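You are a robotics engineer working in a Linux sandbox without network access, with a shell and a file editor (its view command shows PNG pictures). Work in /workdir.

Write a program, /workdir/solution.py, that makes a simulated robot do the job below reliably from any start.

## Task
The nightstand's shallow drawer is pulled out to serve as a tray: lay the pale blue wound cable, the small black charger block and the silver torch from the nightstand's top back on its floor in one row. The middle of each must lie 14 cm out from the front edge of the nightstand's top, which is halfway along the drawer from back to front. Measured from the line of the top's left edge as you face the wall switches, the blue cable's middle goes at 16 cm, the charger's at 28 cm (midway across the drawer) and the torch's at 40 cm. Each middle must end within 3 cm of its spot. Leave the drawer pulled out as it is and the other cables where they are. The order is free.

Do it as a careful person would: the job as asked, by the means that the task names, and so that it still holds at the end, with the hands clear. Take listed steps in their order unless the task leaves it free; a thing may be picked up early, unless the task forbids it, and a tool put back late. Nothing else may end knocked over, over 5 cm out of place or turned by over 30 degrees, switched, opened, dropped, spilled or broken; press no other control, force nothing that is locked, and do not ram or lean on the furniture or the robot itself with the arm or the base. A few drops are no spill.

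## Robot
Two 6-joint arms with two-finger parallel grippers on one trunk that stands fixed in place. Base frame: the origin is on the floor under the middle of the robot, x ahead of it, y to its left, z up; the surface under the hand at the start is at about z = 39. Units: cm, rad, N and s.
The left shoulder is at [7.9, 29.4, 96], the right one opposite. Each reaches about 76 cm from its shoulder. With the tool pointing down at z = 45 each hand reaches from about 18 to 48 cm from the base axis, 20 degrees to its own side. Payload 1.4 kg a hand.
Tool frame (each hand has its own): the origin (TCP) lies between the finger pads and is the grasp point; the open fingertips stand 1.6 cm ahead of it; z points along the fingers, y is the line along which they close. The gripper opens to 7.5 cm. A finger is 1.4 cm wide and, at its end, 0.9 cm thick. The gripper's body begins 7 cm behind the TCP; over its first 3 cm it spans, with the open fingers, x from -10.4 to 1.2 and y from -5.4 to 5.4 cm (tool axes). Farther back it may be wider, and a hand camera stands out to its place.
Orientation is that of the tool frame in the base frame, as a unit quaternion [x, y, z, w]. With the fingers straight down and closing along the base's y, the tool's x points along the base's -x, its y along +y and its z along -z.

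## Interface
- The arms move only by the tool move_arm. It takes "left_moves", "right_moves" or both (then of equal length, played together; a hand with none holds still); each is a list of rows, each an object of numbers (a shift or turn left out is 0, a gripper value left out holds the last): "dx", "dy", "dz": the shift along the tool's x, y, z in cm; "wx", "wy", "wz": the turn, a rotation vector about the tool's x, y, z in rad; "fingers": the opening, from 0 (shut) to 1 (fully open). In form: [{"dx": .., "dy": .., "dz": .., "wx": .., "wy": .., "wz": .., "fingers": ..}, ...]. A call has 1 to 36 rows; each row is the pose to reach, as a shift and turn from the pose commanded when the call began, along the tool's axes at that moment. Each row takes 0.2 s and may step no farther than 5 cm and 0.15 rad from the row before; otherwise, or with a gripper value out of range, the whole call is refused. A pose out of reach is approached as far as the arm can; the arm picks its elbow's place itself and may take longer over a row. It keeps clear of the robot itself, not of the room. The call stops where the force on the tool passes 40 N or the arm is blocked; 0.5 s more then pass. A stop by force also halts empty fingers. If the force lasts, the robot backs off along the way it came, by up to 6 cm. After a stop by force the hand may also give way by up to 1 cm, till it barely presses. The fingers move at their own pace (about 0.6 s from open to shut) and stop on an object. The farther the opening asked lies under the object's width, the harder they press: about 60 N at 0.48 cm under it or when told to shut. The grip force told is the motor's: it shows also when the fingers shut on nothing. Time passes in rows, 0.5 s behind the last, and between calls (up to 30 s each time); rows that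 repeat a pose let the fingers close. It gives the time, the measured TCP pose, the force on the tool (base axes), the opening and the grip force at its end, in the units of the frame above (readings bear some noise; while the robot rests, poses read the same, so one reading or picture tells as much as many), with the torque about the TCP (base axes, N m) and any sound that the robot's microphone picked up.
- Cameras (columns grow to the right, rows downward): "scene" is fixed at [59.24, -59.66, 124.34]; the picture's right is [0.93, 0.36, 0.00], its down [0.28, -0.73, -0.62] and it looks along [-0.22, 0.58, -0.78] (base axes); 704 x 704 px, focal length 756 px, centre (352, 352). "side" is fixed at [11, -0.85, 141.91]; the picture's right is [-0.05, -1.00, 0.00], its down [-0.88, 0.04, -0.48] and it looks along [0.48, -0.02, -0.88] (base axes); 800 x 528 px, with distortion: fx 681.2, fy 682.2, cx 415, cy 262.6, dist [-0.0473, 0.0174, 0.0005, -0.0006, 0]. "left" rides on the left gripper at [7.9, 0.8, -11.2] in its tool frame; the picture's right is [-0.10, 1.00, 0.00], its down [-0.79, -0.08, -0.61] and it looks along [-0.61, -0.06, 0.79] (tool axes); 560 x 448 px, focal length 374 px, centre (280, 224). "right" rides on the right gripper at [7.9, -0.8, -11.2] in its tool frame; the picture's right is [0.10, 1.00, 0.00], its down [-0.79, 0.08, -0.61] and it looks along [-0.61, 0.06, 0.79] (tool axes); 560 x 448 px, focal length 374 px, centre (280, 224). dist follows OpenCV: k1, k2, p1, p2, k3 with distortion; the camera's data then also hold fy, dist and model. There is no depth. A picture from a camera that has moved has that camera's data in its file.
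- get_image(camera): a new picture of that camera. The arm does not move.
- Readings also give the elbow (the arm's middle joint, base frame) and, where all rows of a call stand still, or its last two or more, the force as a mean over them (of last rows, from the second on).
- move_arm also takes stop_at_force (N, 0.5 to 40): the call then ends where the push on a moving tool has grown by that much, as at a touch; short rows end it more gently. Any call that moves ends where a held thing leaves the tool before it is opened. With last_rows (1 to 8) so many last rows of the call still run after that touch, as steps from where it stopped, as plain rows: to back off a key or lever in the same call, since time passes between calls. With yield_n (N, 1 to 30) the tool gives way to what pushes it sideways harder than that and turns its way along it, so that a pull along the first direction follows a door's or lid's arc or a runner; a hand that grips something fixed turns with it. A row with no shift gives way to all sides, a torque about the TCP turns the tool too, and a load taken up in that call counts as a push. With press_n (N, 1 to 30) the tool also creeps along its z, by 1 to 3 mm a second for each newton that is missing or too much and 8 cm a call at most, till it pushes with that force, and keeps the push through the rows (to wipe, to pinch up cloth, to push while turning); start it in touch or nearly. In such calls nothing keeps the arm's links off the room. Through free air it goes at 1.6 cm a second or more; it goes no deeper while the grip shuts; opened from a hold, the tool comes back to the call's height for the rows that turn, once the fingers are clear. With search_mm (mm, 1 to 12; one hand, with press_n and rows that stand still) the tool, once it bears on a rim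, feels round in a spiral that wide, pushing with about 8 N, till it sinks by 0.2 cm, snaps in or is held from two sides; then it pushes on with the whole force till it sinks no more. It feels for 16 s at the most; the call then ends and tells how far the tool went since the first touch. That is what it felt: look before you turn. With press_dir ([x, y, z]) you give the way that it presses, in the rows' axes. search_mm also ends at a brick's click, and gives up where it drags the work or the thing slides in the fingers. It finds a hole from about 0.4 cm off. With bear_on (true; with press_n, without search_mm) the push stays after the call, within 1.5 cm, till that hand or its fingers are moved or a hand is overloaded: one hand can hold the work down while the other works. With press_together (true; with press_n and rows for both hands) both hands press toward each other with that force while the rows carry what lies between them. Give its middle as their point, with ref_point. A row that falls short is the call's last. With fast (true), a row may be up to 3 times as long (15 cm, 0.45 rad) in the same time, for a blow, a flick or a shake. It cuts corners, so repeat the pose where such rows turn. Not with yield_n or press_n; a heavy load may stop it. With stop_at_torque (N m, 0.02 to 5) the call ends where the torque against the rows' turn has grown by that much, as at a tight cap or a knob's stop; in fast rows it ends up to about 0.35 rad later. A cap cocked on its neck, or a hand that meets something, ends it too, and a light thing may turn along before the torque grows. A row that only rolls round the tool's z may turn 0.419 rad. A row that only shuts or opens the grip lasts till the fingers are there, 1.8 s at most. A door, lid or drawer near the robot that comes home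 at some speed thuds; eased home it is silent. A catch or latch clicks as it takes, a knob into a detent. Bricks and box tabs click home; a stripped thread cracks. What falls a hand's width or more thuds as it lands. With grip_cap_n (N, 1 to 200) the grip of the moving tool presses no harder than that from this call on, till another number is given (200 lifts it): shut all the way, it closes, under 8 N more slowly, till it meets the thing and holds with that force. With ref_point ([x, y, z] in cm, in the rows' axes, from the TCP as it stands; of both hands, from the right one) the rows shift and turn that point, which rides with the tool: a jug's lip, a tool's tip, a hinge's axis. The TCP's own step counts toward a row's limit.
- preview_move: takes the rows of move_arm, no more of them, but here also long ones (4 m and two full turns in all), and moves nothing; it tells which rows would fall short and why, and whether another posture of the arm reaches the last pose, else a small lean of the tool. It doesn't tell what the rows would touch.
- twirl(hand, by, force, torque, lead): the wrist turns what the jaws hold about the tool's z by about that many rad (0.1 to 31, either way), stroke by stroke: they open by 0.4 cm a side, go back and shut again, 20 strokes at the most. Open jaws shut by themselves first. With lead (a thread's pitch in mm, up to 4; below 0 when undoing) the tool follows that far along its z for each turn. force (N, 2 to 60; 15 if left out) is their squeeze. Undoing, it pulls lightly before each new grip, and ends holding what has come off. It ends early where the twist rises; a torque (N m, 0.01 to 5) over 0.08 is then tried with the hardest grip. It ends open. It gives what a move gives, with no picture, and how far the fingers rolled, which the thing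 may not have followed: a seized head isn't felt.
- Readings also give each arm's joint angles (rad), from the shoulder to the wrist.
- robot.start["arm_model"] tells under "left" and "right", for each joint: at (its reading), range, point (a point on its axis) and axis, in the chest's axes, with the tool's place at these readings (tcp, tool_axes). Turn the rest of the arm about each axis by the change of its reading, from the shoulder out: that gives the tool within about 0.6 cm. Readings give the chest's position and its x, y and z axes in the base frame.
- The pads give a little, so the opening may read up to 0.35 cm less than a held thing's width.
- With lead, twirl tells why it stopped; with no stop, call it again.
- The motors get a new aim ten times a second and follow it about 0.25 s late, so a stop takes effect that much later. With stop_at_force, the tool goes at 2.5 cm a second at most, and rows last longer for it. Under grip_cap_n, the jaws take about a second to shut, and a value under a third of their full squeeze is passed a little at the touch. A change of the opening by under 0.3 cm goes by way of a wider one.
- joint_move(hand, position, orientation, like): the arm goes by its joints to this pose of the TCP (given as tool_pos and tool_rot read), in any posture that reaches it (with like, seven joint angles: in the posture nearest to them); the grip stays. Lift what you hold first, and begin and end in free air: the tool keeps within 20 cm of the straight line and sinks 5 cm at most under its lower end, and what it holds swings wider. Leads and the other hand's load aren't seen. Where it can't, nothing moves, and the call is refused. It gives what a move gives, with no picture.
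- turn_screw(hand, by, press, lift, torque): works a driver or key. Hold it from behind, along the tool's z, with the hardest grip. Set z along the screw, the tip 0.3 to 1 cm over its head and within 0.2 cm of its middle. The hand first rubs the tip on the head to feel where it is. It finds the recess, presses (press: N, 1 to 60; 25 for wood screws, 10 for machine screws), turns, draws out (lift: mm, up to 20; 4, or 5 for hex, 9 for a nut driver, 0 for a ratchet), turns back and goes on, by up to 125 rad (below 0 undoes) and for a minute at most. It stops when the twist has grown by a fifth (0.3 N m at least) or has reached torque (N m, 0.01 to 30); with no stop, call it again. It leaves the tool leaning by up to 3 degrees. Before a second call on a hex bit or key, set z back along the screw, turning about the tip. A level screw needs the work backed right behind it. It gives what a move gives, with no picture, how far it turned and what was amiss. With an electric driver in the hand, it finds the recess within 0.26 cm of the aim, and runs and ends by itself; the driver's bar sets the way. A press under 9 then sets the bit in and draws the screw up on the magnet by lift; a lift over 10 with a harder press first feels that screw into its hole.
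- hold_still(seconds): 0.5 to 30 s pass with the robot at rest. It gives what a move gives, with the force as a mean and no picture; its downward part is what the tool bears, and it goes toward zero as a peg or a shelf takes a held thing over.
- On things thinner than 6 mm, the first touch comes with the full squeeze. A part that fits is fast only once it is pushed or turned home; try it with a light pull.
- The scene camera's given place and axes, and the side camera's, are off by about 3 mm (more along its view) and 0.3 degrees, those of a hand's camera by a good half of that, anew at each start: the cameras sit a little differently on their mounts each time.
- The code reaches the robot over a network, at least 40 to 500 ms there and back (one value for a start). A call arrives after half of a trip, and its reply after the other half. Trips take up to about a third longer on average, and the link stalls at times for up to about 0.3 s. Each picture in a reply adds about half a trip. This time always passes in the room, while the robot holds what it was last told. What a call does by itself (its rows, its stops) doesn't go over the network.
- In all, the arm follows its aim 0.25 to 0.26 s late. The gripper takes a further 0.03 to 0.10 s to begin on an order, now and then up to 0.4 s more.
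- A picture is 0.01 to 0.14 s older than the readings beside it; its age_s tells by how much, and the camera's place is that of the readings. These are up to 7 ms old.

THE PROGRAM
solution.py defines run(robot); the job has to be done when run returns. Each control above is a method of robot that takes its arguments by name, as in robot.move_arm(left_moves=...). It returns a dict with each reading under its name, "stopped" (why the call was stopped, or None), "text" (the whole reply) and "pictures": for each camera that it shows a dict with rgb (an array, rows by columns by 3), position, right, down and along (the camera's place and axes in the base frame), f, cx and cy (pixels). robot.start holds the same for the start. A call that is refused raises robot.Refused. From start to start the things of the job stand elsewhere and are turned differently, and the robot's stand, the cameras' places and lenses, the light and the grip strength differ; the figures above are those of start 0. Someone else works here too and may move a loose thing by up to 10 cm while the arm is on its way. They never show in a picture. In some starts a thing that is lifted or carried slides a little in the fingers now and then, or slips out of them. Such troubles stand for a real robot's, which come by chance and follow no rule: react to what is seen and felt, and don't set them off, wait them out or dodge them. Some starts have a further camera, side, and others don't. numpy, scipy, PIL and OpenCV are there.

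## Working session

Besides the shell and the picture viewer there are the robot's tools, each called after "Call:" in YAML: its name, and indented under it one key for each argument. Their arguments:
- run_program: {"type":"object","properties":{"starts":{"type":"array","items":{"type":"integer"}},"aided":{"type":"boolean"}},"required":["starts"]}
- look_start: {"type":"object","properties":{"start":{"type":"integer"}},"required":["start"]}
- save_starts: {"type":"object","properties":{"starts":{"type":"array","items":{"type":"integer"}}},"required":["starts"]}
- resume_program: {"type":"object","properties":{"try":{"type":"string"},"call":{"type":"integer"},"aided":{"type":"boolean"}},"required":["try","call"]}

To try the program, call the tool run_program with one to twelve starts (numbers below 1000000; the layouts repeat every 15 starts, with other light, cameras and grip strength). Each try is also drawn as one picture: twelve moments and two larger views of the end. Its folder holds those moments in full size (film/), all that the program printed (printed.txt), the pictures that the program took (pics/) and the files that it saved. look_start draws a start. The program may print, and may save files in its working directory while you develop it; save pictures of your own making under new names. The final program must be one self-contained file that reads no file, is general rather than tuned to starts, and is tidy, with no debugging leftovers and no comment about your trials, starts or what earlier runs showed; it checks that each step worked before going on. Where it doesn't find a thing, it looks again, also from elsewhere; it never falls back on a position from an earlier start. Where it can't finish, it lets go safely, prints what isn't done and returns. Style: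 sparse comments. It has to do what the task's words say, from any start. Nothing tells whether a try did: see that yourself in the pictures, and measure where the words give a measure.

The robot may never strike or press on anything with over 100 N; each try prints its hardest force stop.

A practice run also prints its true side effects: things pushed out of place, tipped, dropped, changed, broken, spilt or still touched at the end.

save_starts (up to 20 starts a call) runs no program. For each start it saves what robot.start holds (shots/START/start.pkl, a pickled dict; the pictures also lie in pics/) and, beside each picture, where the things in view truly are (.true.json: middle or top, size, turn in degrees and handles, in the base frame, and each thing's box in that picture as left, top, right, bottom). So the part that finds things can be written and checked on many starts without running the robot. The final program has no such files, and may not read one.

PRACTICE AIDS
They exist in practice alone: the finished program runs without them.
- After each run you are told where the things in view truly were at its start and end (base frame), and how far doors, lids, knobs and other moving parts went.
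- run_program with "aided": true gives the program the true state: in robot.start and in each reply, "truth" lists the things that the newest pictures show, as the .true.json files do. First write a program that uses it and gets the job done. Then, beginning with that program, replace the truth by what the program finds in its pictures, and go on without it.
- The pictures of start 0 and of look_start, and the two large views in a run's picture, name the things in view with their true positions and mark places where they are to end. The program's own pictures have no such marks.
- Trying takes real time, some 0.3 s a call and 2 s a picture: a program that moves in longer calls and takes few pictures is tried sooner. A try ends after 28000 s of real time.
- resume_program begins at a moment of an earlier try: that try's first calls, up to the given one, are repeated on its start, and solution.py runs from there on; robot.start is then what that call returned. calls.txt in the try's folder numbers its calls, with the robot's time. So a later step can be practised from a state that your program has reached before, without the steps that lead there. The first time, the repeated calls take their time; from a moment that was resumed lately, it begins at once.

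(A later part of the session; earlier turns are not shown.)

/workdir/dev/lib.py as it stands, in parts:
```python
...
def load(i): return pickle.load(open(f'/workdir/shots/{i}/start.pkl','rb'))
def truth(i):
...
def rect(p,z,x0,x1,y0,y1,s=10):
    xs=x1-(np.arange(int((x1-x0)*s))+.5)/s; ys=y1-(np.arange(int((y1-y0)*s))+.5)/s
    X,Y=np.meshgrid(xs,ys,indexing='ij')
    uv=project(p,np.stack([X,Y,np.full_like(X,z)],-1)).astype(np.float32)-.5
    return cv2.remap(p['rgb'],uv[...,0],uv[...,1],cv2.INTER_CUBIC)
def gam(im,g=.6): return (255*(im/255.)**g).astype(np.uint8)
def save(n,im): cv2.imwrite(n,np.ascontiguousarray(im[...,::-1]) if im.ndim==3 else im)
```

View /tmp/a.png

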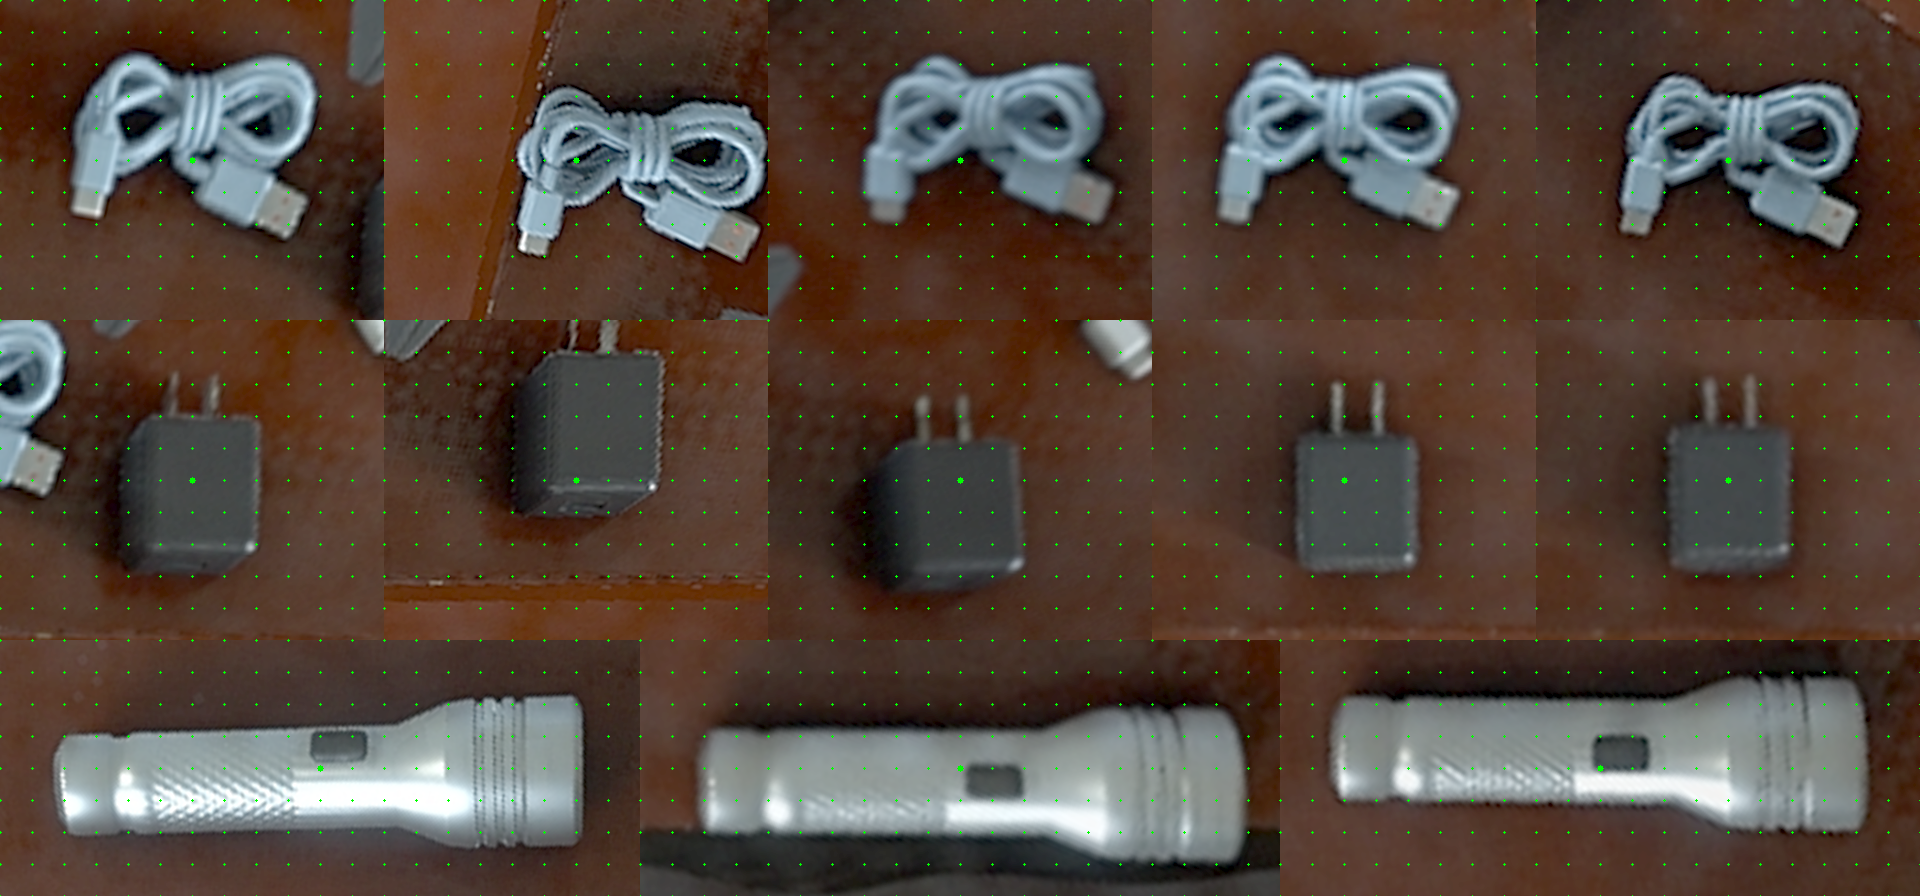

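View /workdir/runs/002_start0/pics/002_left.png

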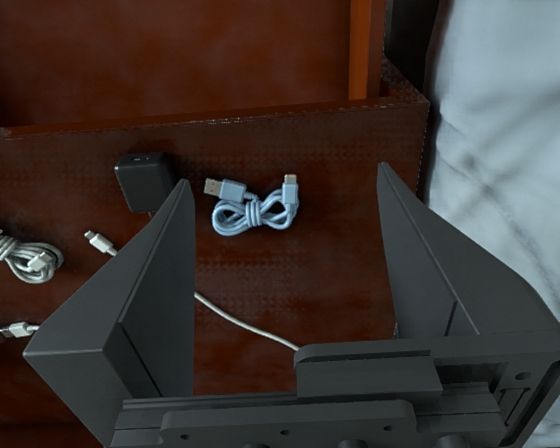

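```bash
cd /workdir/dev; cat > stereo.py <<'E'
from lib import *
# plane sweep over starts, in the furniture frame
xs=(-40,45); ys=(-70,70); k=3
best=None
views=[]
for i in range(20):
    s=load(i); t=truth(i)['floor']['top']
    for c in ('scene','side'): views.append((s['pictures'][c],t[0]+14,t[1]))
zs=np.arange(30,85,1.)
cost=[]
for z in zs:
    st=[]
    for p,ex,cy in views:
        q=dict(p); g=cv2.cvtColor(p['rgb'],cv2.COLOR_RGB2GRAY).astype(np.float32)+5
        q['rgb']=np.log(g)
        im=rect(q,z,ex+xs[0],ex+xs[1],cy+ys[0],cy+ys[1],k)
        m=cv2.erode((im>1).astype(np.uint8),np.ones((15,15)))>0
        hp=cv2.GaussianBlur(im,(0,0),1)-cv2.GaussianBlur(im,(0,0),4)
        hp/=np.sqrt(cv2.GaussianBlur(hp*hp,(0,0),5)+1e-4)
        st.append(np.where(m,hp,np.nan))
    st=np.array(st); n=np.isfinite(st).sum(0); mu=np.nansum(st,0)/np.maximum(n,1)
    cost.append(cv2.GaussianBlur((mu*mu*np.minimum(n,12)).astype(np.float32),(0,0),4))
cost=np.array(cost); Z=zs[cost.argmax(0)]
np.set_printoptions(linewidth=250)
print('y    ',np.arange(65,-70,-5))
for x in range(40,-40,-5): print('%4d'%x,[int(Z[(xs[1]-x)*k,(ys[1]-y)*k]) for y in range(65,-70,-5)])
im=cv2.applyColorMap(((Z-30)*255/55).astype(np.uint8),cv2.COLORMAP_JET)
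cv2.imwrite('/tmp/a.png',cv2.resize(im,None,fx=2,fy=2))
E
python3 stereo.py; python3 -c "
from lib import *
ims=[gam(rect(load(i)['pictures']['side'],86.5,-30,40,-70,70,5)) for i in (19,13,9)]
save('/tmp/b.png',np.vstack(ims))"
```

```text
y     [ 65  60  55  50  45  40  35  30  25  20  15  10   5   0  -5 -10 -15 -20 -25 -30 -35 -40 -45 -50 -55 -60 -65]
  40 [50, 61, 59, 58, 58, 58, 58, 52, 74, 52, 53, 53, 53, 53, 54, 76, 76, 56, 55, 51, 50, 50, 55, 55, 55, 40, 33]
  35 [63, 64, 59, 60, 73, 58, 58, 51, 53, 53, 52, 52, 52, 52, 52, 52, 52, 52, 52, 52, 51, 50, 55, 55, 63, 41, 34]
  30 [73, 56, 84, 71, 59, 58, 58, 51, 52, 53, 52, 52, 52, 52, 53, 53, 52, 52, 52, 50, 33, 50, 54, 56, 58, 41, 42]
  25 [77, 79, 81, 73, 77, 69, 57, 51, 53, 69, 53, 52, 52, 52, 52, 53, 52, 55, 55, 47, 32, 50, 55, 65, 59, 42, 47]
  20 [69, 60, 77, 75, 76, 60, 58, 52, 52, 52, 53, 52, 52, 52, 53, 53, 53, 81, 55, 46, 32, 50, 55, 55, 59, 70, 76]
  15 [77, 83, 82, 82, 76, 59, 67, 52, 53, 52, 52, 52, 52, 52, 54, 52, 52, 70, 61, 46, 33, 50, 55, 56, 58, 69, 63]
  10 [79, 80, 82, 84, 80, 60, 57, 52, 53, 53, 52, 52, 52, 52, 54, 54, 52, 52, 37, 45, 31, 49, 38, 52, 58, 66, 70]
   5 [38, 78, 82, 65, 59, 57, 58, 52, 52, 53, 55, 54, 53, 52, 53, 53, 52, 52, 52, 45, 30, 49, 53, 55, 55, 77, 64]
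   0 [43, 76, 80, 59, 60, 59, 57, 51, 52, 54, 51, 53, 53, 51, 52, 54, 51, 51, 48, 31, 30, 49, 55, 55, 57, 64, 65]
  -5 [61, 61, 62, 60, 76, 57, 57, 45, 39, 35, 39, 39, 39, 39, 39, 40, 41, 41, 48, 31, 30, 49, 55, 55, 57, 54, 57]
 -10 [72, 30, 56, 58, 58, 57, 56, 45, 39, 39, 39, 39, 39, 39, 39, 39, 56, 46, 48, 48, 32, 49, 58, 58, 55, 46, 39]
 -15 [50, 49, 51, 57, 59, 57, 58, 46, 39, 39, 39, 39, 39, 39, 39, 39, 39, 46, 48, 55, 30, 30, 54, 59, 55, 61, 59]
 -20 [79, 80, 81, 83, 57, 30, 45, 45, 42, 38, 39, 39, 39, 38, 38, 39, 38, 46, 48, 55, 81, 30, 55, 57, 54, 61, 59]
 -25 [67, 31, 34, 78, 70, 30, 35, 40, 39, 45, 52, 52, 52, 42, 42, 41, 42, 51, 48, 36, 84, 30, 56, 54, 59, 46, 58]
 -30 [59, 78, 71, 70, 83, 81, 43, 34, 47, 49, 50, 50, 37, 48, 49, 49, 48, 49, 48, 80, 81, 78, 55, 55, 57, 56, 70]
 -35 [77, 78, 79, 74, 84, 81, 80, 80, 80, 43, 83, 42, 83, 83, 30, 83, 83, 82, 84, 83, 84, 71, 50, 55, 55, 55, 54]
```

View /tmp/b.png

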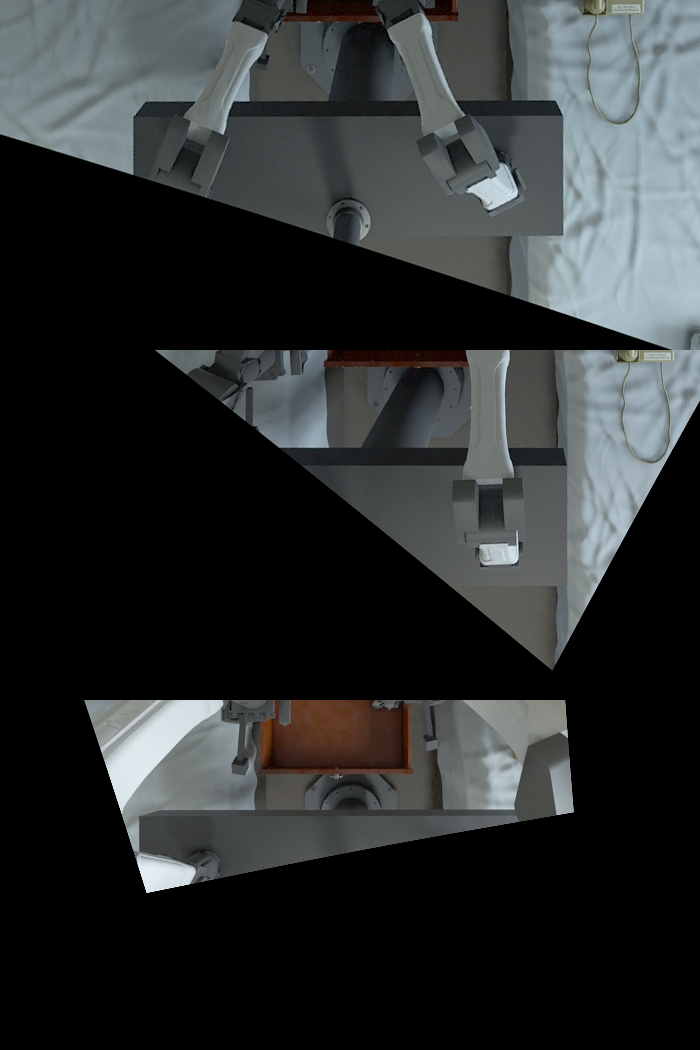

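```bash
cd /workdir/dev; cat > p1_head.py <<'E'
"""Lays the blue cable, the charger and the torch in a row in the nightstand's open drawer."""
import itertools
from dataclasses import dataclass

import cv2
import numpy as np
from scipy import ndimage
from scipy.spatial.transform import Rotation

# Lengths are in cm, angles in degrees.
# Nightstand frame: origin under the middle of the top's front edge, x to the wall, y to the left.
TOP_Z, FLOOR_Z = 52.0, 39.0
TOP = (0.0, 43.0, -28.0, 28.0)
FLOOR = (-28.2, 0.0, -23.55, 23.55)
PANEL = (-30.0, -28.2, -25.7, 25.7)
LEFT_SIDE = (-28.2, 0.0, 23.55, 24.75)
RIGHT_SIDE = (-28.2, 0.0, -24.75, -23.55)
PANEL_Z, SIDE_Z = 49.4, 48.0
SOLIDS = [(TOP, TOP_Z), (FLOOR, FLOOR_Z), (PANEL, PANEL_Z), (LEFT_SIDE, SIDE_Z), (RIGHT_SIDE, SIDE_Z),
          ((43.0, 99.0, -99.0, 99.0), 199.0),   # wall
          ((-99.0, 43.0, 31.0, 99.0), 59.0),    # left bed
          ((-99.0, 43.0, -99.0, -38.0), 58.0)]  # right bed
CLUTTER_HEIGHT = 2.8

ROW_OUT = 14.0
FROM_LEFT = {"torch": 40.0, "cable": 16.0, "charger": 28.0}
TOLERANCE = 3.0
GOOD_ENOUGH = 1.5

HANDS = ("left", "right")
ARM_AXIS = {"left": np.array([6.0, 30.0]), "right": np.array([6.0, -30.0])}
SHOULDER_OUT, SHOULDER_Z = 2.0, 96.0
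UPPER_ARM, FOREARM, WRIST_LINK = 26.4, 25.23, 7.4
WRIST_IN_TOOL = np.array([-4.4, 0.0, -16.63])
FULL_GAP = 7.5
FINGERS_DOWN = Rotation.from_quat([0, 1, 0, 0])
CARRY_Z = 58.5
HOVER = 6.0


def wrap(angle):
    return (angle + 180.0) % 360.0 - 180.0


def turned(xy, angle):
    c, s = np.cos(np.radians(angle)), np.sin(np.radians(angle))
    xy = np.asarray(xy, float)
    return np.stack([c * xy[..., 0] - s * xy[..., 1], s * xy[..., 0] + c * xy[..., 1]], -1)


@dataclass
class Frame:
    """A level frame: where the nightstand stands, or where a thing's middle lies on the surface z."""
    xy: np.ndarray
    yaw: float
    z: float = 0.0

    def to_base(self, points):
        points = np.array(points, float)
        points[..., :2] = turned(points[..., :2], self.yaw) + self.xy
        points[..., 2:] += self.z
        return points

    def from_base(self, points):
        points = np.array(points, float)
        points[..., :2] = turned(points[..., :2] - self.xy, -self.yaw)
        points[..., 2:] -= self.z
        return points


def block(x0, x1, y0, y1, z0, z1):
    return np.array(list(itertools.product((x0, x1), (y0, y1), (z0, z1))), float)


def drum(*sections):
    """A round body along x, from (x, radius) sections that each rest on the surface."""
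    a = np.radians(np.arange(0, 360, 30))
    return np.vstack([np.c_[np.full(len(a), x), r * np.cos(a), r + r * np.sin(a)] for x, r in sections])


def lump(x, y, rx, ry, z0, z1):
    a = np.radians(np.arange(0, 360, 36))
    rings = ((0.7, z0), (1.0, (z0 + z1) / 2), (0.7, z1))
    return np.vstack([np.c_[x + k * rx * np.cos(a), y + k * ry * np.sin(a), np.full(len(a), z)] for k, z in rings])


# Convex parts of each thing, about its middle, with x along its length.
SHAPES = {
    "torch": [drum((-8.35, 1.6), (2.3, 1.75)), drum((2.3, 1.75), (4.3, 2.15), (8.35, 2.2))],
    "cable": [lump(-1.9, 1.25, 1.6, 1.75, 0.0, 2.0), lump(2.0, 1.35, 1.7, 1.55, 0.0, 2.0),
              lump(0.0, 1.25, 1.2, 1.2, 0.0, 2.1), block(-3.7, -2.6, -1.8, 0.5, 1.2, 1.9),
              np.vstack([block(0.2, 0.6, -1.0, 0.1, 0.1, 0.8), block(2.9, 3.4, -2.1, -0.9, 0.1, 0.7)])],
    "charger": [block(-2.9, 1.3, -1.8, 1.8, 0.0, 2.3)],
}
# Ways to hold each thing: the point gripped, the hand's turn from the thing's x, the width there, a cost.
GRIPS = {
    "torch": [((x, 0.0), 0, 3.4, cost) for x, cost in ((-1.5, 1.0), (-2.5, 0.0), (-3.5, 1.2), (-4.5, 3.0))],
    "cable": [((-0.1, 1.0), turn, 4.0, (turn / 14) ** 2) for turn in range(-40, 41, 10)],
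    "charger": [((-0.8, 0.0), 0, 3.6, 0.0), ((0.0, 0.0), 90, 5.8, 6.0)],
}


# A tool pose is (x, y, z, heading, tilt, lean): fingers down, then leaned about the heading,
# tilted toward it, and closing across it.
def rotation(pose):
    angles = np.asarray(pose, float)[..., 3:] * (1, -1, 1)
    return Rotation.from_euler("ZYX", angles, degrees=True) * FINGERS_DOWN


def raised(pose, height):
    return pose + np.array([0, 0, height, 0, 0, 0])


def reach_margin(hand, poses):
    """How far inside the arm's limits the poses lie, in cm or a like measure of angle."""
    axes = rotation(poses).as_matrix()
    wrist = poses[:, :3] + axes @ WRIST_IN_TOOL
    out = wrist[:, :2] - ARM_AXIS[hand]
    radius = np.linalg.norm(out, axis=1)
    out = np.c_[out / radius[:, None], np.zeros(len(poses))]
    across = np.cross([0, 0, 1], out)
    pitch = np.arctan2(axes[:, 2, 2], (axes[:, :, 2] * out).sum(1))
    link = out * np.cos(pitch)[:, None] + np.outer(np.sin(pitch), [0, 0, 1])
    roll = np.arccos(np.clip((np.cross(across, link) * axes[:, :, 0]).sum(1), -1, 1))
    r = radius - SHOULDER_OUT - WRIST_LINK * np.cos(pitch)
    z = wrist[:, 2] - SHOULDER_Z - WRIST_LINK * np.sin(pitch)
    span, slope = np.hypot(r, z), np.arctan2(z, r)
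    upper = slope + np.arccos(np.clip((UPPER_ARM**2 + span**2 - FOREARM**2) / (2 * UPPER_ARM * span), -1, 1))
    fore = slope - np.arccos(np.clip((FOREARM**2 + span**2 - UPPER_ARM**2) / (2 * FOREARM * span), -1, 1))
    bend = fore - pitch
    return np.min([51.3 - span, 15 * (upper + 0.488), 10 * (2.05 - roll),
                   10 * (1.77 - bend), 10 * (bend + 1.29)], axis=0)


def tip_depth(poses, gap):
    """How far the lowest corner of the fingertips lies under the TCP."""
    up = np.abs(rotation(poses).as_matrix()[..., 2, :])
    return 0.7 * up[..., 0] + (gap / 2 + 0.9) * up[..., 1] + 1.6 * up[..., 2]


def hand_balls(gap):
    """Balls (x, y, z, radius) in the tool frame that cover the fingers, the body and the camera."""
    finger = [(0.3, 0.45, 0.8, 0.5), (-0.6, 0.45, 0.6, 0.5), (0.2, 0.5, -1.0, 0.6), (-2.3, 0.5, -1.0, 0.6),
              (0.2, 0.7, -3.5, 0.8), (-4.6, 0.7, -3.2, 0.8), (-7.2, 0.8, -4.8, 0.8), (-9.7, 0.8, -5.6, 0.8)]
    balls = [(x, side * (gap / 2 + y), z, r) for x, y, z, r in finger for side in (1, -1)]
    balls += [(x, y, z, 1.0) for x in (0.3, -4.6, -9.5) for y in (-4.5, 0, 4.5) for z in (-7.8, -10)]
    balls += [(8.3, -0.8, -12, 1.7), (8.3, 0.8, -12, 1.7), (4.5, 0, -12.2, 1.2), (-4.4, 0, -16.6, 4.0)]
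    return np.array(balls)


CELL = 0.25
MAP_X, MAP_Y = np.arange(-32, 45, CELL), np.arange(-30, 30, CELL)


def within(xy, rectangle, margin=0.0):
    x0, x1, y0, y1 = rectangle
    x, y = xy[..., 0], xy[..., 1]
    return (x > x0 + margin) & (x < x1 - margin) & (y > y0 + margin) & (y < y1 - margin)


def cells(xy):
    return (np.clip(np.rint((xy[..., 0] - MAP_X[0]) / CELL).astype(int), 0, len(MAP_X) - 1),
            np.clip(np.rint((xy[..., 1] - MAP_Y[0]) / CELL).astype(int), 0, len(MAP_Y) - 1))


def footprint(stand, name, place):
    mask = np.zeros((len(MAP_X), len(MAP_Y)), np.uint8)
    for part in SHAPES[name]:
        i, j = cells(stand.from_base(place.to_base(part)))
        cv2.fillConvexPoly(mask, cv2.convexHull(np.c_[j, i].astype(np.int32)), 1)
    return mask > 0


def spot(stand, name):
    return stand.to_base([-ROW_OUT, TOP[3] - FROM_LEFT[name]])


class Room:
    """Distances to the furniture and to the loose things that lie on it."""

    def __init__(self, stand, clutter):
        self.stand = stand
        self.to_clutter = ndimage.distance_transform_edt(~clutter) * CELL

    def distance(self, points):
        p = self.stand.from_base(points)
        x, y, z = p[..., 0], p[..., 1], p[..., 2]
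        above = z - np.where(x > 0, TOP_Z, FLOOR_Z) - CLUTTER_HEIGHT
        nearest = np.hypot(self.to_clutter[cells(p)], np.maximum(above, 0))
        for (x0, x1, y0, y1), height in SOLIDS:
            gaps = np.stack([np.maximum(x0 - x, x - x1), np.maximum(y0 - y, y - y1), z - height])
            nearest = np.minimum(nearest, np.linalg.norm(np.maximum(gaps, 0), axis=0) + np.minimum(gaps.max(0), 0))
        return nearest

    def crowding(self, poses, gap):
        """How much of the clearance that the hand's pose errors call for is missing."""
        balls = hand_balls(gap)
        centres = np.einsum("nij,kj->nki", rotation(poses).as_matrix(), balls[:, :3]) + poses[:, None, :3]
        wanted = 0.5 + 0.12 * np.linalg.norm(balls[:, :3], axis=1)
        return np.maximum(wanted + balls[:, 3] - self.distance(centres), 0).max(1)

    def squeeze(self, outlines):
        """How far outlines on the drawer's floor come within a finger's width of walls and things."""
        p = self.stand.from_base(outlines)
        x, y = p[..., 0], p[..., 1]
        free = np.min([self.to_clutter[cells(p)], x - FLOOR[0], FLOOR[1] - x, y - FLOOR[2], FLOOR[3] - y], axis=0)
        return np.maximum(2.0 - free.min(1), 0)


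@dataclass
class Grasp:
    hand: str
    pose: np.ndarray
    gap: float
    width: float
    cost: float


def grasps(room, name, place):
    """Reachable ways to take the thing, best first."""
    found = []
    slants = np.array(list(itertools.product(range(-15, 51, 5), range(-21, 22, 7))), float)
    for (point, turn, width, cost), flip, hand in itertools.product(GRIPS[name], (0, 180), HANDS):
        for gap in sorted({min(width + spare, FULL_GAP) for spare in (1.6, 2.4, 3.2)}):
            poses = np.c_[np.tile([*place.to_base(point), 0, wrap(place.yaw + turn + flip)], (len(slants), 1)), slants]
            poses[:, 2] = place.z + 0.25 + tip_depth(poses, gap)
            margin = np.minimum(reach_margin(hand, poses), reach_margin(hand, raised(poses, HOVER)))
            poses, margin = poses[margin > 0.2], margin[margin > 0.2]
            if not len(poses):
                continue
            crowding = room.crowding(poses, gap)
            costs = (cost + (poses[:, 4] / 20) ** 2 + (poses[:, 5] / 8) ** 2 + 2 * np.maximum(1.2 - margin, 0)
                     + 8 * crowding + 1.2 * (width + 3.2 - gap))
            found += [Grasp(hand, poses[i], gap, width, costs[i]) for i in np.argsort(costs)[:3] if crowding[i] < 1.3]
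    return sorted(found, key=lambda grasp: grasp.cost)


def best_release(room, name, place, grasp):
    """The cost and tool pose that lay the thing, held so, on its spot or else as near as there is room."""
    steps = (0, 0.7, -0.7, 2, -2, 4, -4, 6, -6)
    options = np.array(list(itertools.product(steps, steps, range(-180, 180, 10))), float)
    middles, turns = spot(room.stand, name) + options[:, :2], options[:, 2]
    poses = np.tile(raised(grasp.pose, FLOOR_Z - place.z), (len(options), 1))
    poses[:, :2] = middles + turned(grasp.pose[:2] - place.xy, turns)
    poses[:, 3] = wrap(poses[:, 3] + turns)
    margin = np.minimum(reach_margin(grasp.hand, poses),
                        reach_margin(grasp.hand, raised(poses, CARRY_Z - FLOOR_Z - 2)))
    keep = margin > 0.3
    if not keep.any():
        return np.inf, None
    poses, middles, turns, margin = poses[keep], middles[keep], turns[keep], margin[keep]
    hull = cv2.convexHull(np.vstack(SHAPES[name])[:, :2].astype(np.float32))[:, 0]
    outline = np.vstack([hull, (hull + np.roll(hull, 1, axis=0)) / 2])
    squeeze = room.squeeze(middles[:, None] + turned(outline[None], (place.yaw + turns)[:, None]))
    crowding = room.crowding(poses, grasp.width + 2.0)
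    off = np.linalg.norm(options[keep, :2], axis=1)
    askew = np.abs(np.sin(np.radians(place.yaw + turns - room.stand.yaw)))
    costs = (np.minimum(2 * off, 3 + 0.4 * off) + 12 * crowding + 4 * squeeze + 2 * np.maximum(1.2 - margin, 0)
             + (4.0 if name == "torch" else 0.5) * askew**2 + np.abs(turns) / 120)
    costs[(crowding > 1.2) | (squeeze > 1.7)] = np.inf
    return costs.min(), poses[costs.argmin()]


def plan(room, name, place):
    best, least = None, np.inf
    for grasp in grasps(room, name, place)[:25]:
        if grasp.cost >= least:
            break
        cost, release = best_release(room, name, place, grasp)
        if grasp.cost + cost < least:
            best, least = (grasp, release), grasp.cost + cost
    return best


class Arm:
    def __init__(self, robot, hand):
        self.robot, self.hand = robot, hand
        self.note(robot.start)
        self.aim = self.pose.copy()

    def note(self, reply):
        turn = Rotation.from_quat(reply[f"{self.hand}_tool_rot"]) * FINGERS_DOWN.inv()
        self.pose = np.r_[reply[f"{self.hand}_tool_pos"], turn.as_euler("ZYX", degrees=True) * (1, -1, 1)]
        self.gap = reply[f"{self.hand}_finger_gap"]
        self.stopped = reply["stopped"]

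    def path(self, goal, step):
        """Poses from the present aim to the goal, swinging round the arm's axis, eased at both ends."""
        ends = []
        for pose in (self.aim, goal):
            x, y = pose[:2] - ARM_AXIS[self.hand]
            bearing = np.degrees(np.arctan2(y, x))
            ends.append(np.array([np.hypot(x, y), bearing, pose[2], wrap(pose[3] - bearing), pose[4], pose[5]]))
        for count in itertools.count(2):
            t = np.linspace(0, 1, count + 1)
            t -= 0.6 * np.sin(2 * np.pi * t) / (2 * np.pi)
            poses = ends[0] + np.outer(t, ends[1] - ends[0])
            poses[:, 3] += poses[:, 1]
            poses[:, :2] = ARM_AXIS[self.hand] + turned(poses[:, :1] * (1, 0), poses[:, 1])
            turns = (rotation(poses[:-1]).inv() * rotation(poses[1:])).magnitude()
            if np.linalg.norm(np.diff(poses[:, :3], axis=0), axis=1).max() <= step and turns.max() <= 0.125:
                return poses[1:]

    def follow(self, poses, gaps):
        """Sends the poses as rows; false if the robot stopped on the way."""
        for first in range(0, len(poses), 14):
            part = poses[first:first + 14]
            back = rotation(self.aim).inv()
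            steps = np.c_[back.apply(part[:, :3] - self.aim[:3]), (back * rotation(part)).as_rotvec()]
            rows = [dict(zip(("dx", "dy", "dz", "wx", "wy", "wz"), step.tolist())) for step in steps]
            for row, gap in zip(rows, gaps[first:]):
                row["fingers"] = float(np.clip(gap / FULL_GAP, 0, 1))
            self.note(self.robot.move_arm(**{f"{self.hand}_moves": rows}))
            self.aim = part[-1].copy()
            if self.stopped or np.linalg.norm(self.pose[:3] - self.aim[:3]) > 2.5:
                self.aim = self.pose.copy()
                return False
        return True

    def move(self, goal, step=4.5, gap=None):
        poses = self.path(goal, step)
        return self.follow(poses, [] if gap is None else [gap] * len(poses))

    def settle(self, goal, step, slack):
        """Moves so that the reading, not the aim, comes to the goal."""
        for _ in range(3):
            miss = goal[:3] - self.pose[:3]
            if np.abs(miss).max() < slack:
                break
            lag = np.clip(self.aim[:3] - self.pose[:3], -1.0, 1.0)
            if not self.move(np.r_[goal[:3] + lag, goal[3:]], step):
                return False
        return np.linalg.norm(goal[:3] - self.pose[:3]) < 0.9

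    def set_gap(self, gap, sink=0.0):
        """Moves the fingers gently, lowering the hand meanwhile."""
        share = np.minimum(np.arange(1, 8) / 5, 1)
        poses = np.array([raised(self.aim, -sink * k) for k in share])
        return self.follow(poses, self.gap + (gap - self.gap) * share)

    def rise(self, z, step=3.0):
        return self.aim[2] >= z or self.move(raised(self.aim, z - self.aim[2]), step)

    def station(self, bearing, z):
        """A pose over the drawer's side or beyond it, at this bearing to the arm's own side."""
        bearing *= 1 if self.hand == "left" else -1
        return np.r_[ARM_AXIS[self.hand] + turned([35.0, 0.0], bearing), z, bearing, 0.0, 0.0]

    def is_parked(self):
        return np.linalg.norm(self.pose[:3] - self.station(65, 79)[:3]) < 4

    def park(self):
        """Swings the open hand out of the fixed cameras' sight."""
        if self.is_parked():
            return
        if self.aim[2] < 72:
            self.rise(62)
            self.move(self.station(0, 76), gap=FULL_GAP)
        self.move(self.station(65, 79), gap=FULL_GAP)

    def go_over(self, pose):
        if self.is_parked():
            self.move(self.station(0, 76))
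        else:
            self.rise(62)
        high = raised(pose, max(63 - pose[2], 0))
        return self.move(high, gap=FULL_GAP) and (high[2] == pose[2] or self.move(pose, 3.0))

E
cat > aided_tail.py <<'E'

import pickle, json
np.set_printoptions(precision=2, suppress=True, linewidth=200)
def truth_things(reply):
    out = {}
    for t in reply['truth']:
        n = t['name']
        if n == 'wound cable': n = {7.4: 'cable', 9.6: 'white', 10.2: 'dark'}[max(t['size'])]
        if n == 'nightstand drawer': n = 'floor' if 'top' in t else 'drawer'
        out[n] = t
    return out
def truth_place(name, t):
    return Frame(np.array(t['centre'][:2]), t['yaw'] + (90 if name == 'charger' else 0), TOP_Z if t['centre'][2] > 48 else FLOOR_Z)
def truth_clutter(stand, T, skip):
    m = np.zeros((len(MAP_X), len(MAP_Y)), bool)
    for n, t in T.items():
        if n == skip or 'size' not in t or 'centre' not in t: continue
        if n in SHAPES: m |= footprint(stand, n, truth_place(n, t))
        elif n in ('white', 'dark', 'small plug', 'wide plug'):
            a, b = t['size'][0] / 2, t['size'][1] / 2
            SHAPES['_'] = [lump(0, 0, a, b, 0, 1)]; m |= footprint(stand, '_', truth_place(n, t)); del SHAPES['_']
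    return m

def run(robot):
    arms = {h: Arm(robot, h) for h in HANDS}
    T = truth_things(robot.start)
    stand = Frame(np.array([T['floor']['top'][0] + 14, T['floor']['top'][1]]), 0.0)
    log = []
    def shot(cam, tag, name=None):
        r = robot.get_image(camera=cam)
        T.update(truth_things(r))
        log.append(dict(cam=cam, tag=tag, name=name, pic=r['pictures'][cam], truth=dict(T), seen=list(truth_things(r)), poses={h: a.pose.copy() for h, a in arms.items()}, gaps={h: a.gap for h, a in arms.items()}))
        pickle.dump(log, open('log.pkl', 'wb'))
    def survey():
        for a in arms.values(): a.park()
        for c in ('scene', 'side'):
            if c in robot.start['pictures']: shot(c, 'survey')
    def show(tag, arm, name):
        t = T[name]; print('  ', tag, arm.pose, 'aim-read', (arm.aim - arm.pose)[:3], 'gap', arm.gap, arm.stopped, '|', t['centre'], t['yaw'], t['tilt'])
    survey()
    for name in ('torch', 'cable', 'charger'):
        for attempt in range(4):
            place = truth_place(name, T[name])
            off = np.linalg.norm(place.xy - spot(stand, name))
            print(name, 'at', T[name]['centre'], T[name]['yaw'], T[name]['tilt'], 'off', round(off, 2))
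            if place.z == FLOOR_Z and off < GOOD_ENOUGH: break
            room = Room(stand, truth_clutter(stand, T, name))
            p = plan(room, name, place)
            if p is None: print('no plan'); break
            g, rel = p; arm = arms[g.hand]
            print('  plan', g, rel)
            arm.go_over(raised(g.pose, HOVER)); shot(g.hand, 'hover', name); show('hover', arm, name)
            if np.linalg.norm(truth_place(name, T[name]).xy - place.xy) > 0.5:
                print('  MOVED'); survey(); continue
            arm.move(raised(g.pose, 1.5), 1.5, gap=g.gap)
            ok = arm.settle(g.pose, 1.0, 0.2); shot(g.hand, 'down', name); show('down %s' % ok, arm, name)
            sink = tip_depth(g.pose, g.gap) - tip_depth(g.pose, g.width - 1)
            arm.set_gap(0, sink); shot(g.hand, 'shut', name); show('shut', arm, name)
            height = arm.pose[2] - place.z
            ok = arm.rise(CARRY_Z if place.z == TOP_Z else arm.aim[2] + 4, 1.5)
            ok = ok and arm.move(np.r_[rel[:2], arm.aim[2], rel[3:]], 2.5)
            shot(g.hand, 'carry', name); show('carry', arm, name)
            if ok:
                rel[2] = FLOOR_Z + height
                ok = arm.move(raised(rel, 1.5), 2.0) and arm.settle(rel, 1.0, 0.2); shot(g.hand, 'set', name); show('set %s' % ok, arm, name)
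            arm.set_gap(g.width + 2.0, -sink); shot(g.hand, 'open', name); show('open', arm, name)
            arm.rise(arm.aim[2] + 4, 1.5)
            survey()
E
cat p1_head.py aided_tail.py > ../solution.py
cat > tplan.py <<'E'
import sys, time; sys.path.insert(0,'/workdir')
from solution import *
import lib
for i in range(15):
    T=lib.truth(i); T['cable']=T.pop('blue')
    stand = Frame(np.array([T['floor']['top'][0] + 14, T['floor']['top'][1]]), 0.0)
    T['dark']=dict(centre=[*stand.to_base([-5.2,-17.9]),40.1],size=[10.2,3.5,2.2],yaw=-90)
    print('start',i,stand.xy)
    for name in ('torch','cable','charger'):
        for k in range(3):
            place=truth_place(name,T[name]); t=time.time()
            room=Room(stand,truth_clutter(stand,T,name)); p=plan(room,name,place)
            if p is None: print('  ',name,'NO PLAN'); break
            g,rel=p; turn=wrap(rel[3]-g.pose[3]); xy=rel[:2]-turned(g.pose[:2]-place.xy,turn)
            T[name]=dict(T[name],centre=[*xy,40],yaw=T[name]['yaw']+turn)
            off=xy-spot(stand,name)
            print('  ',name,g.hand,g.pose,'gap',round(g.gap,1),'c',round(g.cost,1),'rel',round(best_release(room,name,place,g)[0],1),'hd',rel[3].round(),'yaw',round(wrap(place.yaw+turn)),off,'dturn',round(wrap(g.pose[3]-place.yaw)),round(time.time()-t,1))
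            if np.linalg.norm(off)<1.2: break
E
python3 tplan.py
```

```text
start 0 [47. -5.]
   torch right [ 61.5  -24.7   54.42   0.    30.     7.  ] gap 6.6 c 5.2 rel 5.8 hd -70.0 yaw -70 [0. 0.] dturn 0 2.0
   cable left [ 54.49   9.87  54.48  94.   -10.    -7.  ] gap 7.2 c 3.1 rel 2.5 hd -136.0 yaw 44 [0. 0.] dturn -180 1.6
   charger left [50.9   2.   54.47  0.   20.   -7.  ] gap 6.8 c 4.1 rel 3.0 hd -80.0 yaw -80 [0. 0.] dturn 0 1.0
start 1 [47.  0.]
   torch right [ 60.9  -23.1   54.45   0.    25.     7.  ] gap 6.6 c 4.9 rel 6.7 hd -70.0 yaw -70 [0. 0.] dturn 0 1.4
   cable left [49.78 17.35 53.95 13.   10.    0.  ] gap 7.2 c 3.4 rel 3.9 hd 13.0 yaw 13 [0. 0.] dturn 0 1.7
   charger left [50.9   7.   54.47  0.   15.   -7.  ] gap 6.8 c 3.7 rel 3.1 hd -80.0 yaw -80 [0. 0.] dturn 0 0.5
start 2 [47.   5.1]
   torch right [ 63.   -19.4   54.37   0.    35.     7.  ] gap 6.6 c 6.1 rel 9.4 hd 40.0 yaw 40 [2. 6.] dturn 0 1.3
   torch left [  33.08   -2.51   41.46 -140.     15.      7.  ] gap 6.6 c 3.6 rel 3.9 hd -150.0 yaw 30 [0. 0.] dturn -180 1.0
   cable left [  53.58   20.86   54.48 -125.    -10.     -7.  ] gap 7.2 c 3.4 rel 1.4 hd -135.0 yaw -145 [0. 0.] dturn 10 1.7
   charger left [50.9  12.   54.45  0.   10.   -7.  ] gap 6.8 c 3.6 rel 2.1 hd 0.0 yaw 0 [0. 0.] dturn 0 0.5
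start 3 [47.  0.]
   torch right [ 67.2  -25.2   54.23   0.    45.     7.  ] gap 6.6 c 6.9 rel 10.3 hd 30.0 yaw 30 [4. 4.] dturn 0 1.2
   torch right [34.83 -9.25 41.44 30.   10.   -7.  ] gap 6.6 c 3.5 rel 4.3 hd 40.0 yaw 40 [0. 0.] dturn 0 1.5
   cable left [50.34 17.14 54.44 38.   -5.   -7.  ] gap 7.2 c 3.8 rel 2.3 hd 8.0 yaw -2 [0. 0.] dturn 10 1.7
   charger left [50.9   7.   54.47  0.   15.   -7.  ] gap 6.8 c 3.7 rel 2.3 hd -30.0 yaw -30 [0. 0.] dturn 0 0.5
start 4 [52.  0.]
   torch right [ 61.8  -18.3   54.42   0.    30.     7.  ] gap 6.6 c 6.5 rel 6.2 hd -70.0 yaw -70 [0. 0.] dturn 0 1.4
   cable left [ 57.05  19.58  54.49 -77.    15.     7.  ] gap 7.2 c 3.9 rel 2.7 hd -47.0 yaw 133 [0. 0.] dturn -180 1.6
   charger left [55.9   7.   54.46  0.   25.   -7.  ] gap 6.8 c 4.6 rel 2.9 hd -80.0 yaw -80 [0. 0.] dturn 0 0.4
start 5 [47.  5.]
   torch right [ 62.9  -19.4   54.37   0.    35.     7.  ] gap 6.6 c 6.1 rel 9.4 hd 40.0 yaw 40 [2. 6.] dturn 0 1.3
   torch left [  33.08   -2.61   41.46 -140.     15.      7.  ] gap 6.6 c 3.6 rel 4.0 hd -160.0 yaw 20 [0.  0.7] dturn -180 1.0
   cable left [ 54.66  20.81  54.48 102.   -10.    -7.  ] gap 7.2 c 2.9 rel 2.5 hd -128.0 yaw 52 [0. 0.] dturn -180 1.7
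   charger left [50.9  12.   54.45  0.   10.   -7.  ] gap 6.8 c 3.6 rel 2.1 hd 0.0 yaw 0 [0. 0.] dturn 0 0.6
start 6 [52. -5.]
   torch right [ 64.9  -30.6   54.31   0.    40.     7.  ] gap 6.6 c 4.8 rel 6.3 hd -70.0 yaw -70 [0. 0.] dturn 0 1.3
   cable left [ 58.56  11.41  54.45 -14.    30.     7.  ] gap 7.2 c 5.5 rel 2.8 hd 36.0 yaw -144 [0. 0.] dturn -180 1.4
   charger left [55.9   2.   54.43  0.   30.   -7.  ] gap 6.8 c 5.7 rel 3.8 hd -40.0 yaw -40 [0.  0.7] dturn 0 0.7
start 7 [52.  0.]
   torch right [ 64.3  -22.    54.37   0.    35.     7.  ] gap 6.6 c 6.8 rel 6.8 hd -70.0 yaw -70 [0. 0.] dturn 0 1.4
   cable left [ 57.27  14.41  54.5  -52.    20.     7.  ] gap 7.2 c 4.3 rel 2.4 hd -52.0 yaw 128 [0. 0.] dturn -180 1.5
   charger left [55.9   7.   54.46  0.   25.   -7.  ] gap 6.8 c 4.6 rel 2.9 hd -80.0 yaw -80 [0. 0.] dturn 0 0.4
start 8 [47.  5.]
   torch right [ 61.6  -16.    54.42   0.    30.     7.  ] gap 6.6 c 5.8 rel 8.6 hd -60.0 yaw -60 [0. 0.] dturn 0 1.3
   cable left [ 52.64  21.54  54.48 -55.    10.     7.  ] gap 7.2 c 3.7 rel 2.7 hd -35.0 yaw 145 [0. 0.] dturn -180 1.7
   charger left [50.9  12.   54.45  0.   10.   -7.  ] gap 6.8 c 3.6 rel 2.1 hd 0.0 yaw 0 [0. 0.] dturn 0 0.6
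start 9 [52.  5.]
   torch right [ 59.8  -11.5   54.42   0.    30.     7.  ] gap 6.6 c 5.2 rel 8.2 hd -60.0 yaw -60 [0. 0.] dturn 0 1.2
   cable left [ 58.    20.18  54.5  -50.    20.     7.  ] gap 7.2 c 4.3 rel 2.4 hd -50.0 yaw 130 [0. 0.] dturn -180 1.5
   charger left [55.9  12.   54.47  0.   20.   -7.  ] gap 6.8 c 4.1 rel 2.3 hd -40.0 yaw -40 [0. 0.] dturn 0 0.5
start 10 [52.  0.]
   torch right [ 67.2  -26.1   54.23   0.    45.     7.  ] gap 6.6 c 6.4 rel 9.0 hd -60.0 yaw -60 [0. 0.] dturn 0 1.2
   cable left [ 57.48  20.6   54.5  -10.    20.     7.  ] gap 7.2 c 4.3 rel 2.5 hd -40.0 yaw -40 [0. 0.] dturn 0 1.7
   charger left [55.9   7.   54.46  0.   25.   -7.  ] gap 6.8 c 4.6 rel 2.3 hd -40.0 yaw -40 [0. 0.] dturn 0 0.5
start 11 [47. -5.]
   torch right [ 59.2  -29.4   54.46   0.    20.     7.  ] gap 6.6 c 4.5 rel 5.8 hd -70.0 yaw -70 [0. 0.] dturn 0 1.5
   cable left [  54.11   10.37   54.48 -121.    -10.      7.  ] gap 7.2 c 2.9 rel 1.5 hd -121.0 yaw -121 [0. 0.] dturn 0 1.1
   charger left [50.9   2.   54.47  0.   20.   -7.  ] gap 6.8 c 4.1 rel 3.0 hd -80.0 yaw -80 [0. 0.] dturn 0 0.9
start 12 [52.  5.]
   torch right [ 65.1  -17.1   54.31   0.    40.     7.  ] gap 6.6 c 8.1 rel 9.7 hd 40.0 yaw 40 [2. 6.] dturn 0 1.4
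   torch right [38.85 -1.96 41.46 40.   15.    7.  ] gap 6.6 c 4.6 rel 2.9 hd 30.0 yaw 30 [0. 0.] dturn 0 1.5
   cable left [ 57.6   22.29  54.48  95.   -10.    -7.  ] gap 7.2 c 3.4 rel 2.2 hd -145.0 yaw -155 [0. 0.] dturn 10 1.6
   charger left [55.9  12.   54.47  0.   20.   -7.  ] gap 6.8 c 4.1 rel 2.3 hd -40.0 yaw -40 [0. 0.] dturn 0 0.5
start 13 [52. -5.]
   torch right [ 65.5  -25.8   54.31   0.    40.     7.  ] gap 6.6 c 8.4 rel 6.3 hd -70.0 yaw -70 [0. 0.] dturn 0 1.5
   cable left [55.2  13.6  54.49  0.   15.   -7.  ] gap 7.2 c 4.2 rel 2.4 hd -20.0 yaw 160 [0. 0.] dturn -180 2.4
   charger left [55.9   2.   54.43  0.   30.   -7.  ] gap 6.8 c 5.7 rel 3.8 hd -40.0 yaw -40 [0.  0.7] dturn 0 1.3
start 14 [57.  0.]
   torch right [ 65.2  -22.6   54.31   0.    40.     7.  ] gap 6.6 c 7.2 rel 8.6 hd -60.0 yaw -60 [0. 0.] dturn 0 1.6
   cable left [ 61.48  16.02  55.43 -83.    15.    21.  ] gap 7.2 c 9.6 rel 0.6 hd -63.0 yaw -63 [0. 0.] dturn 0 1.5
   charger left [60.9   7.   54.32  0.   40.   -7.  ] gap 6.8 c 7.3 rel 3.0 hd -50.0 yaw -50 [0. 0.] dturn 0 0.4
```

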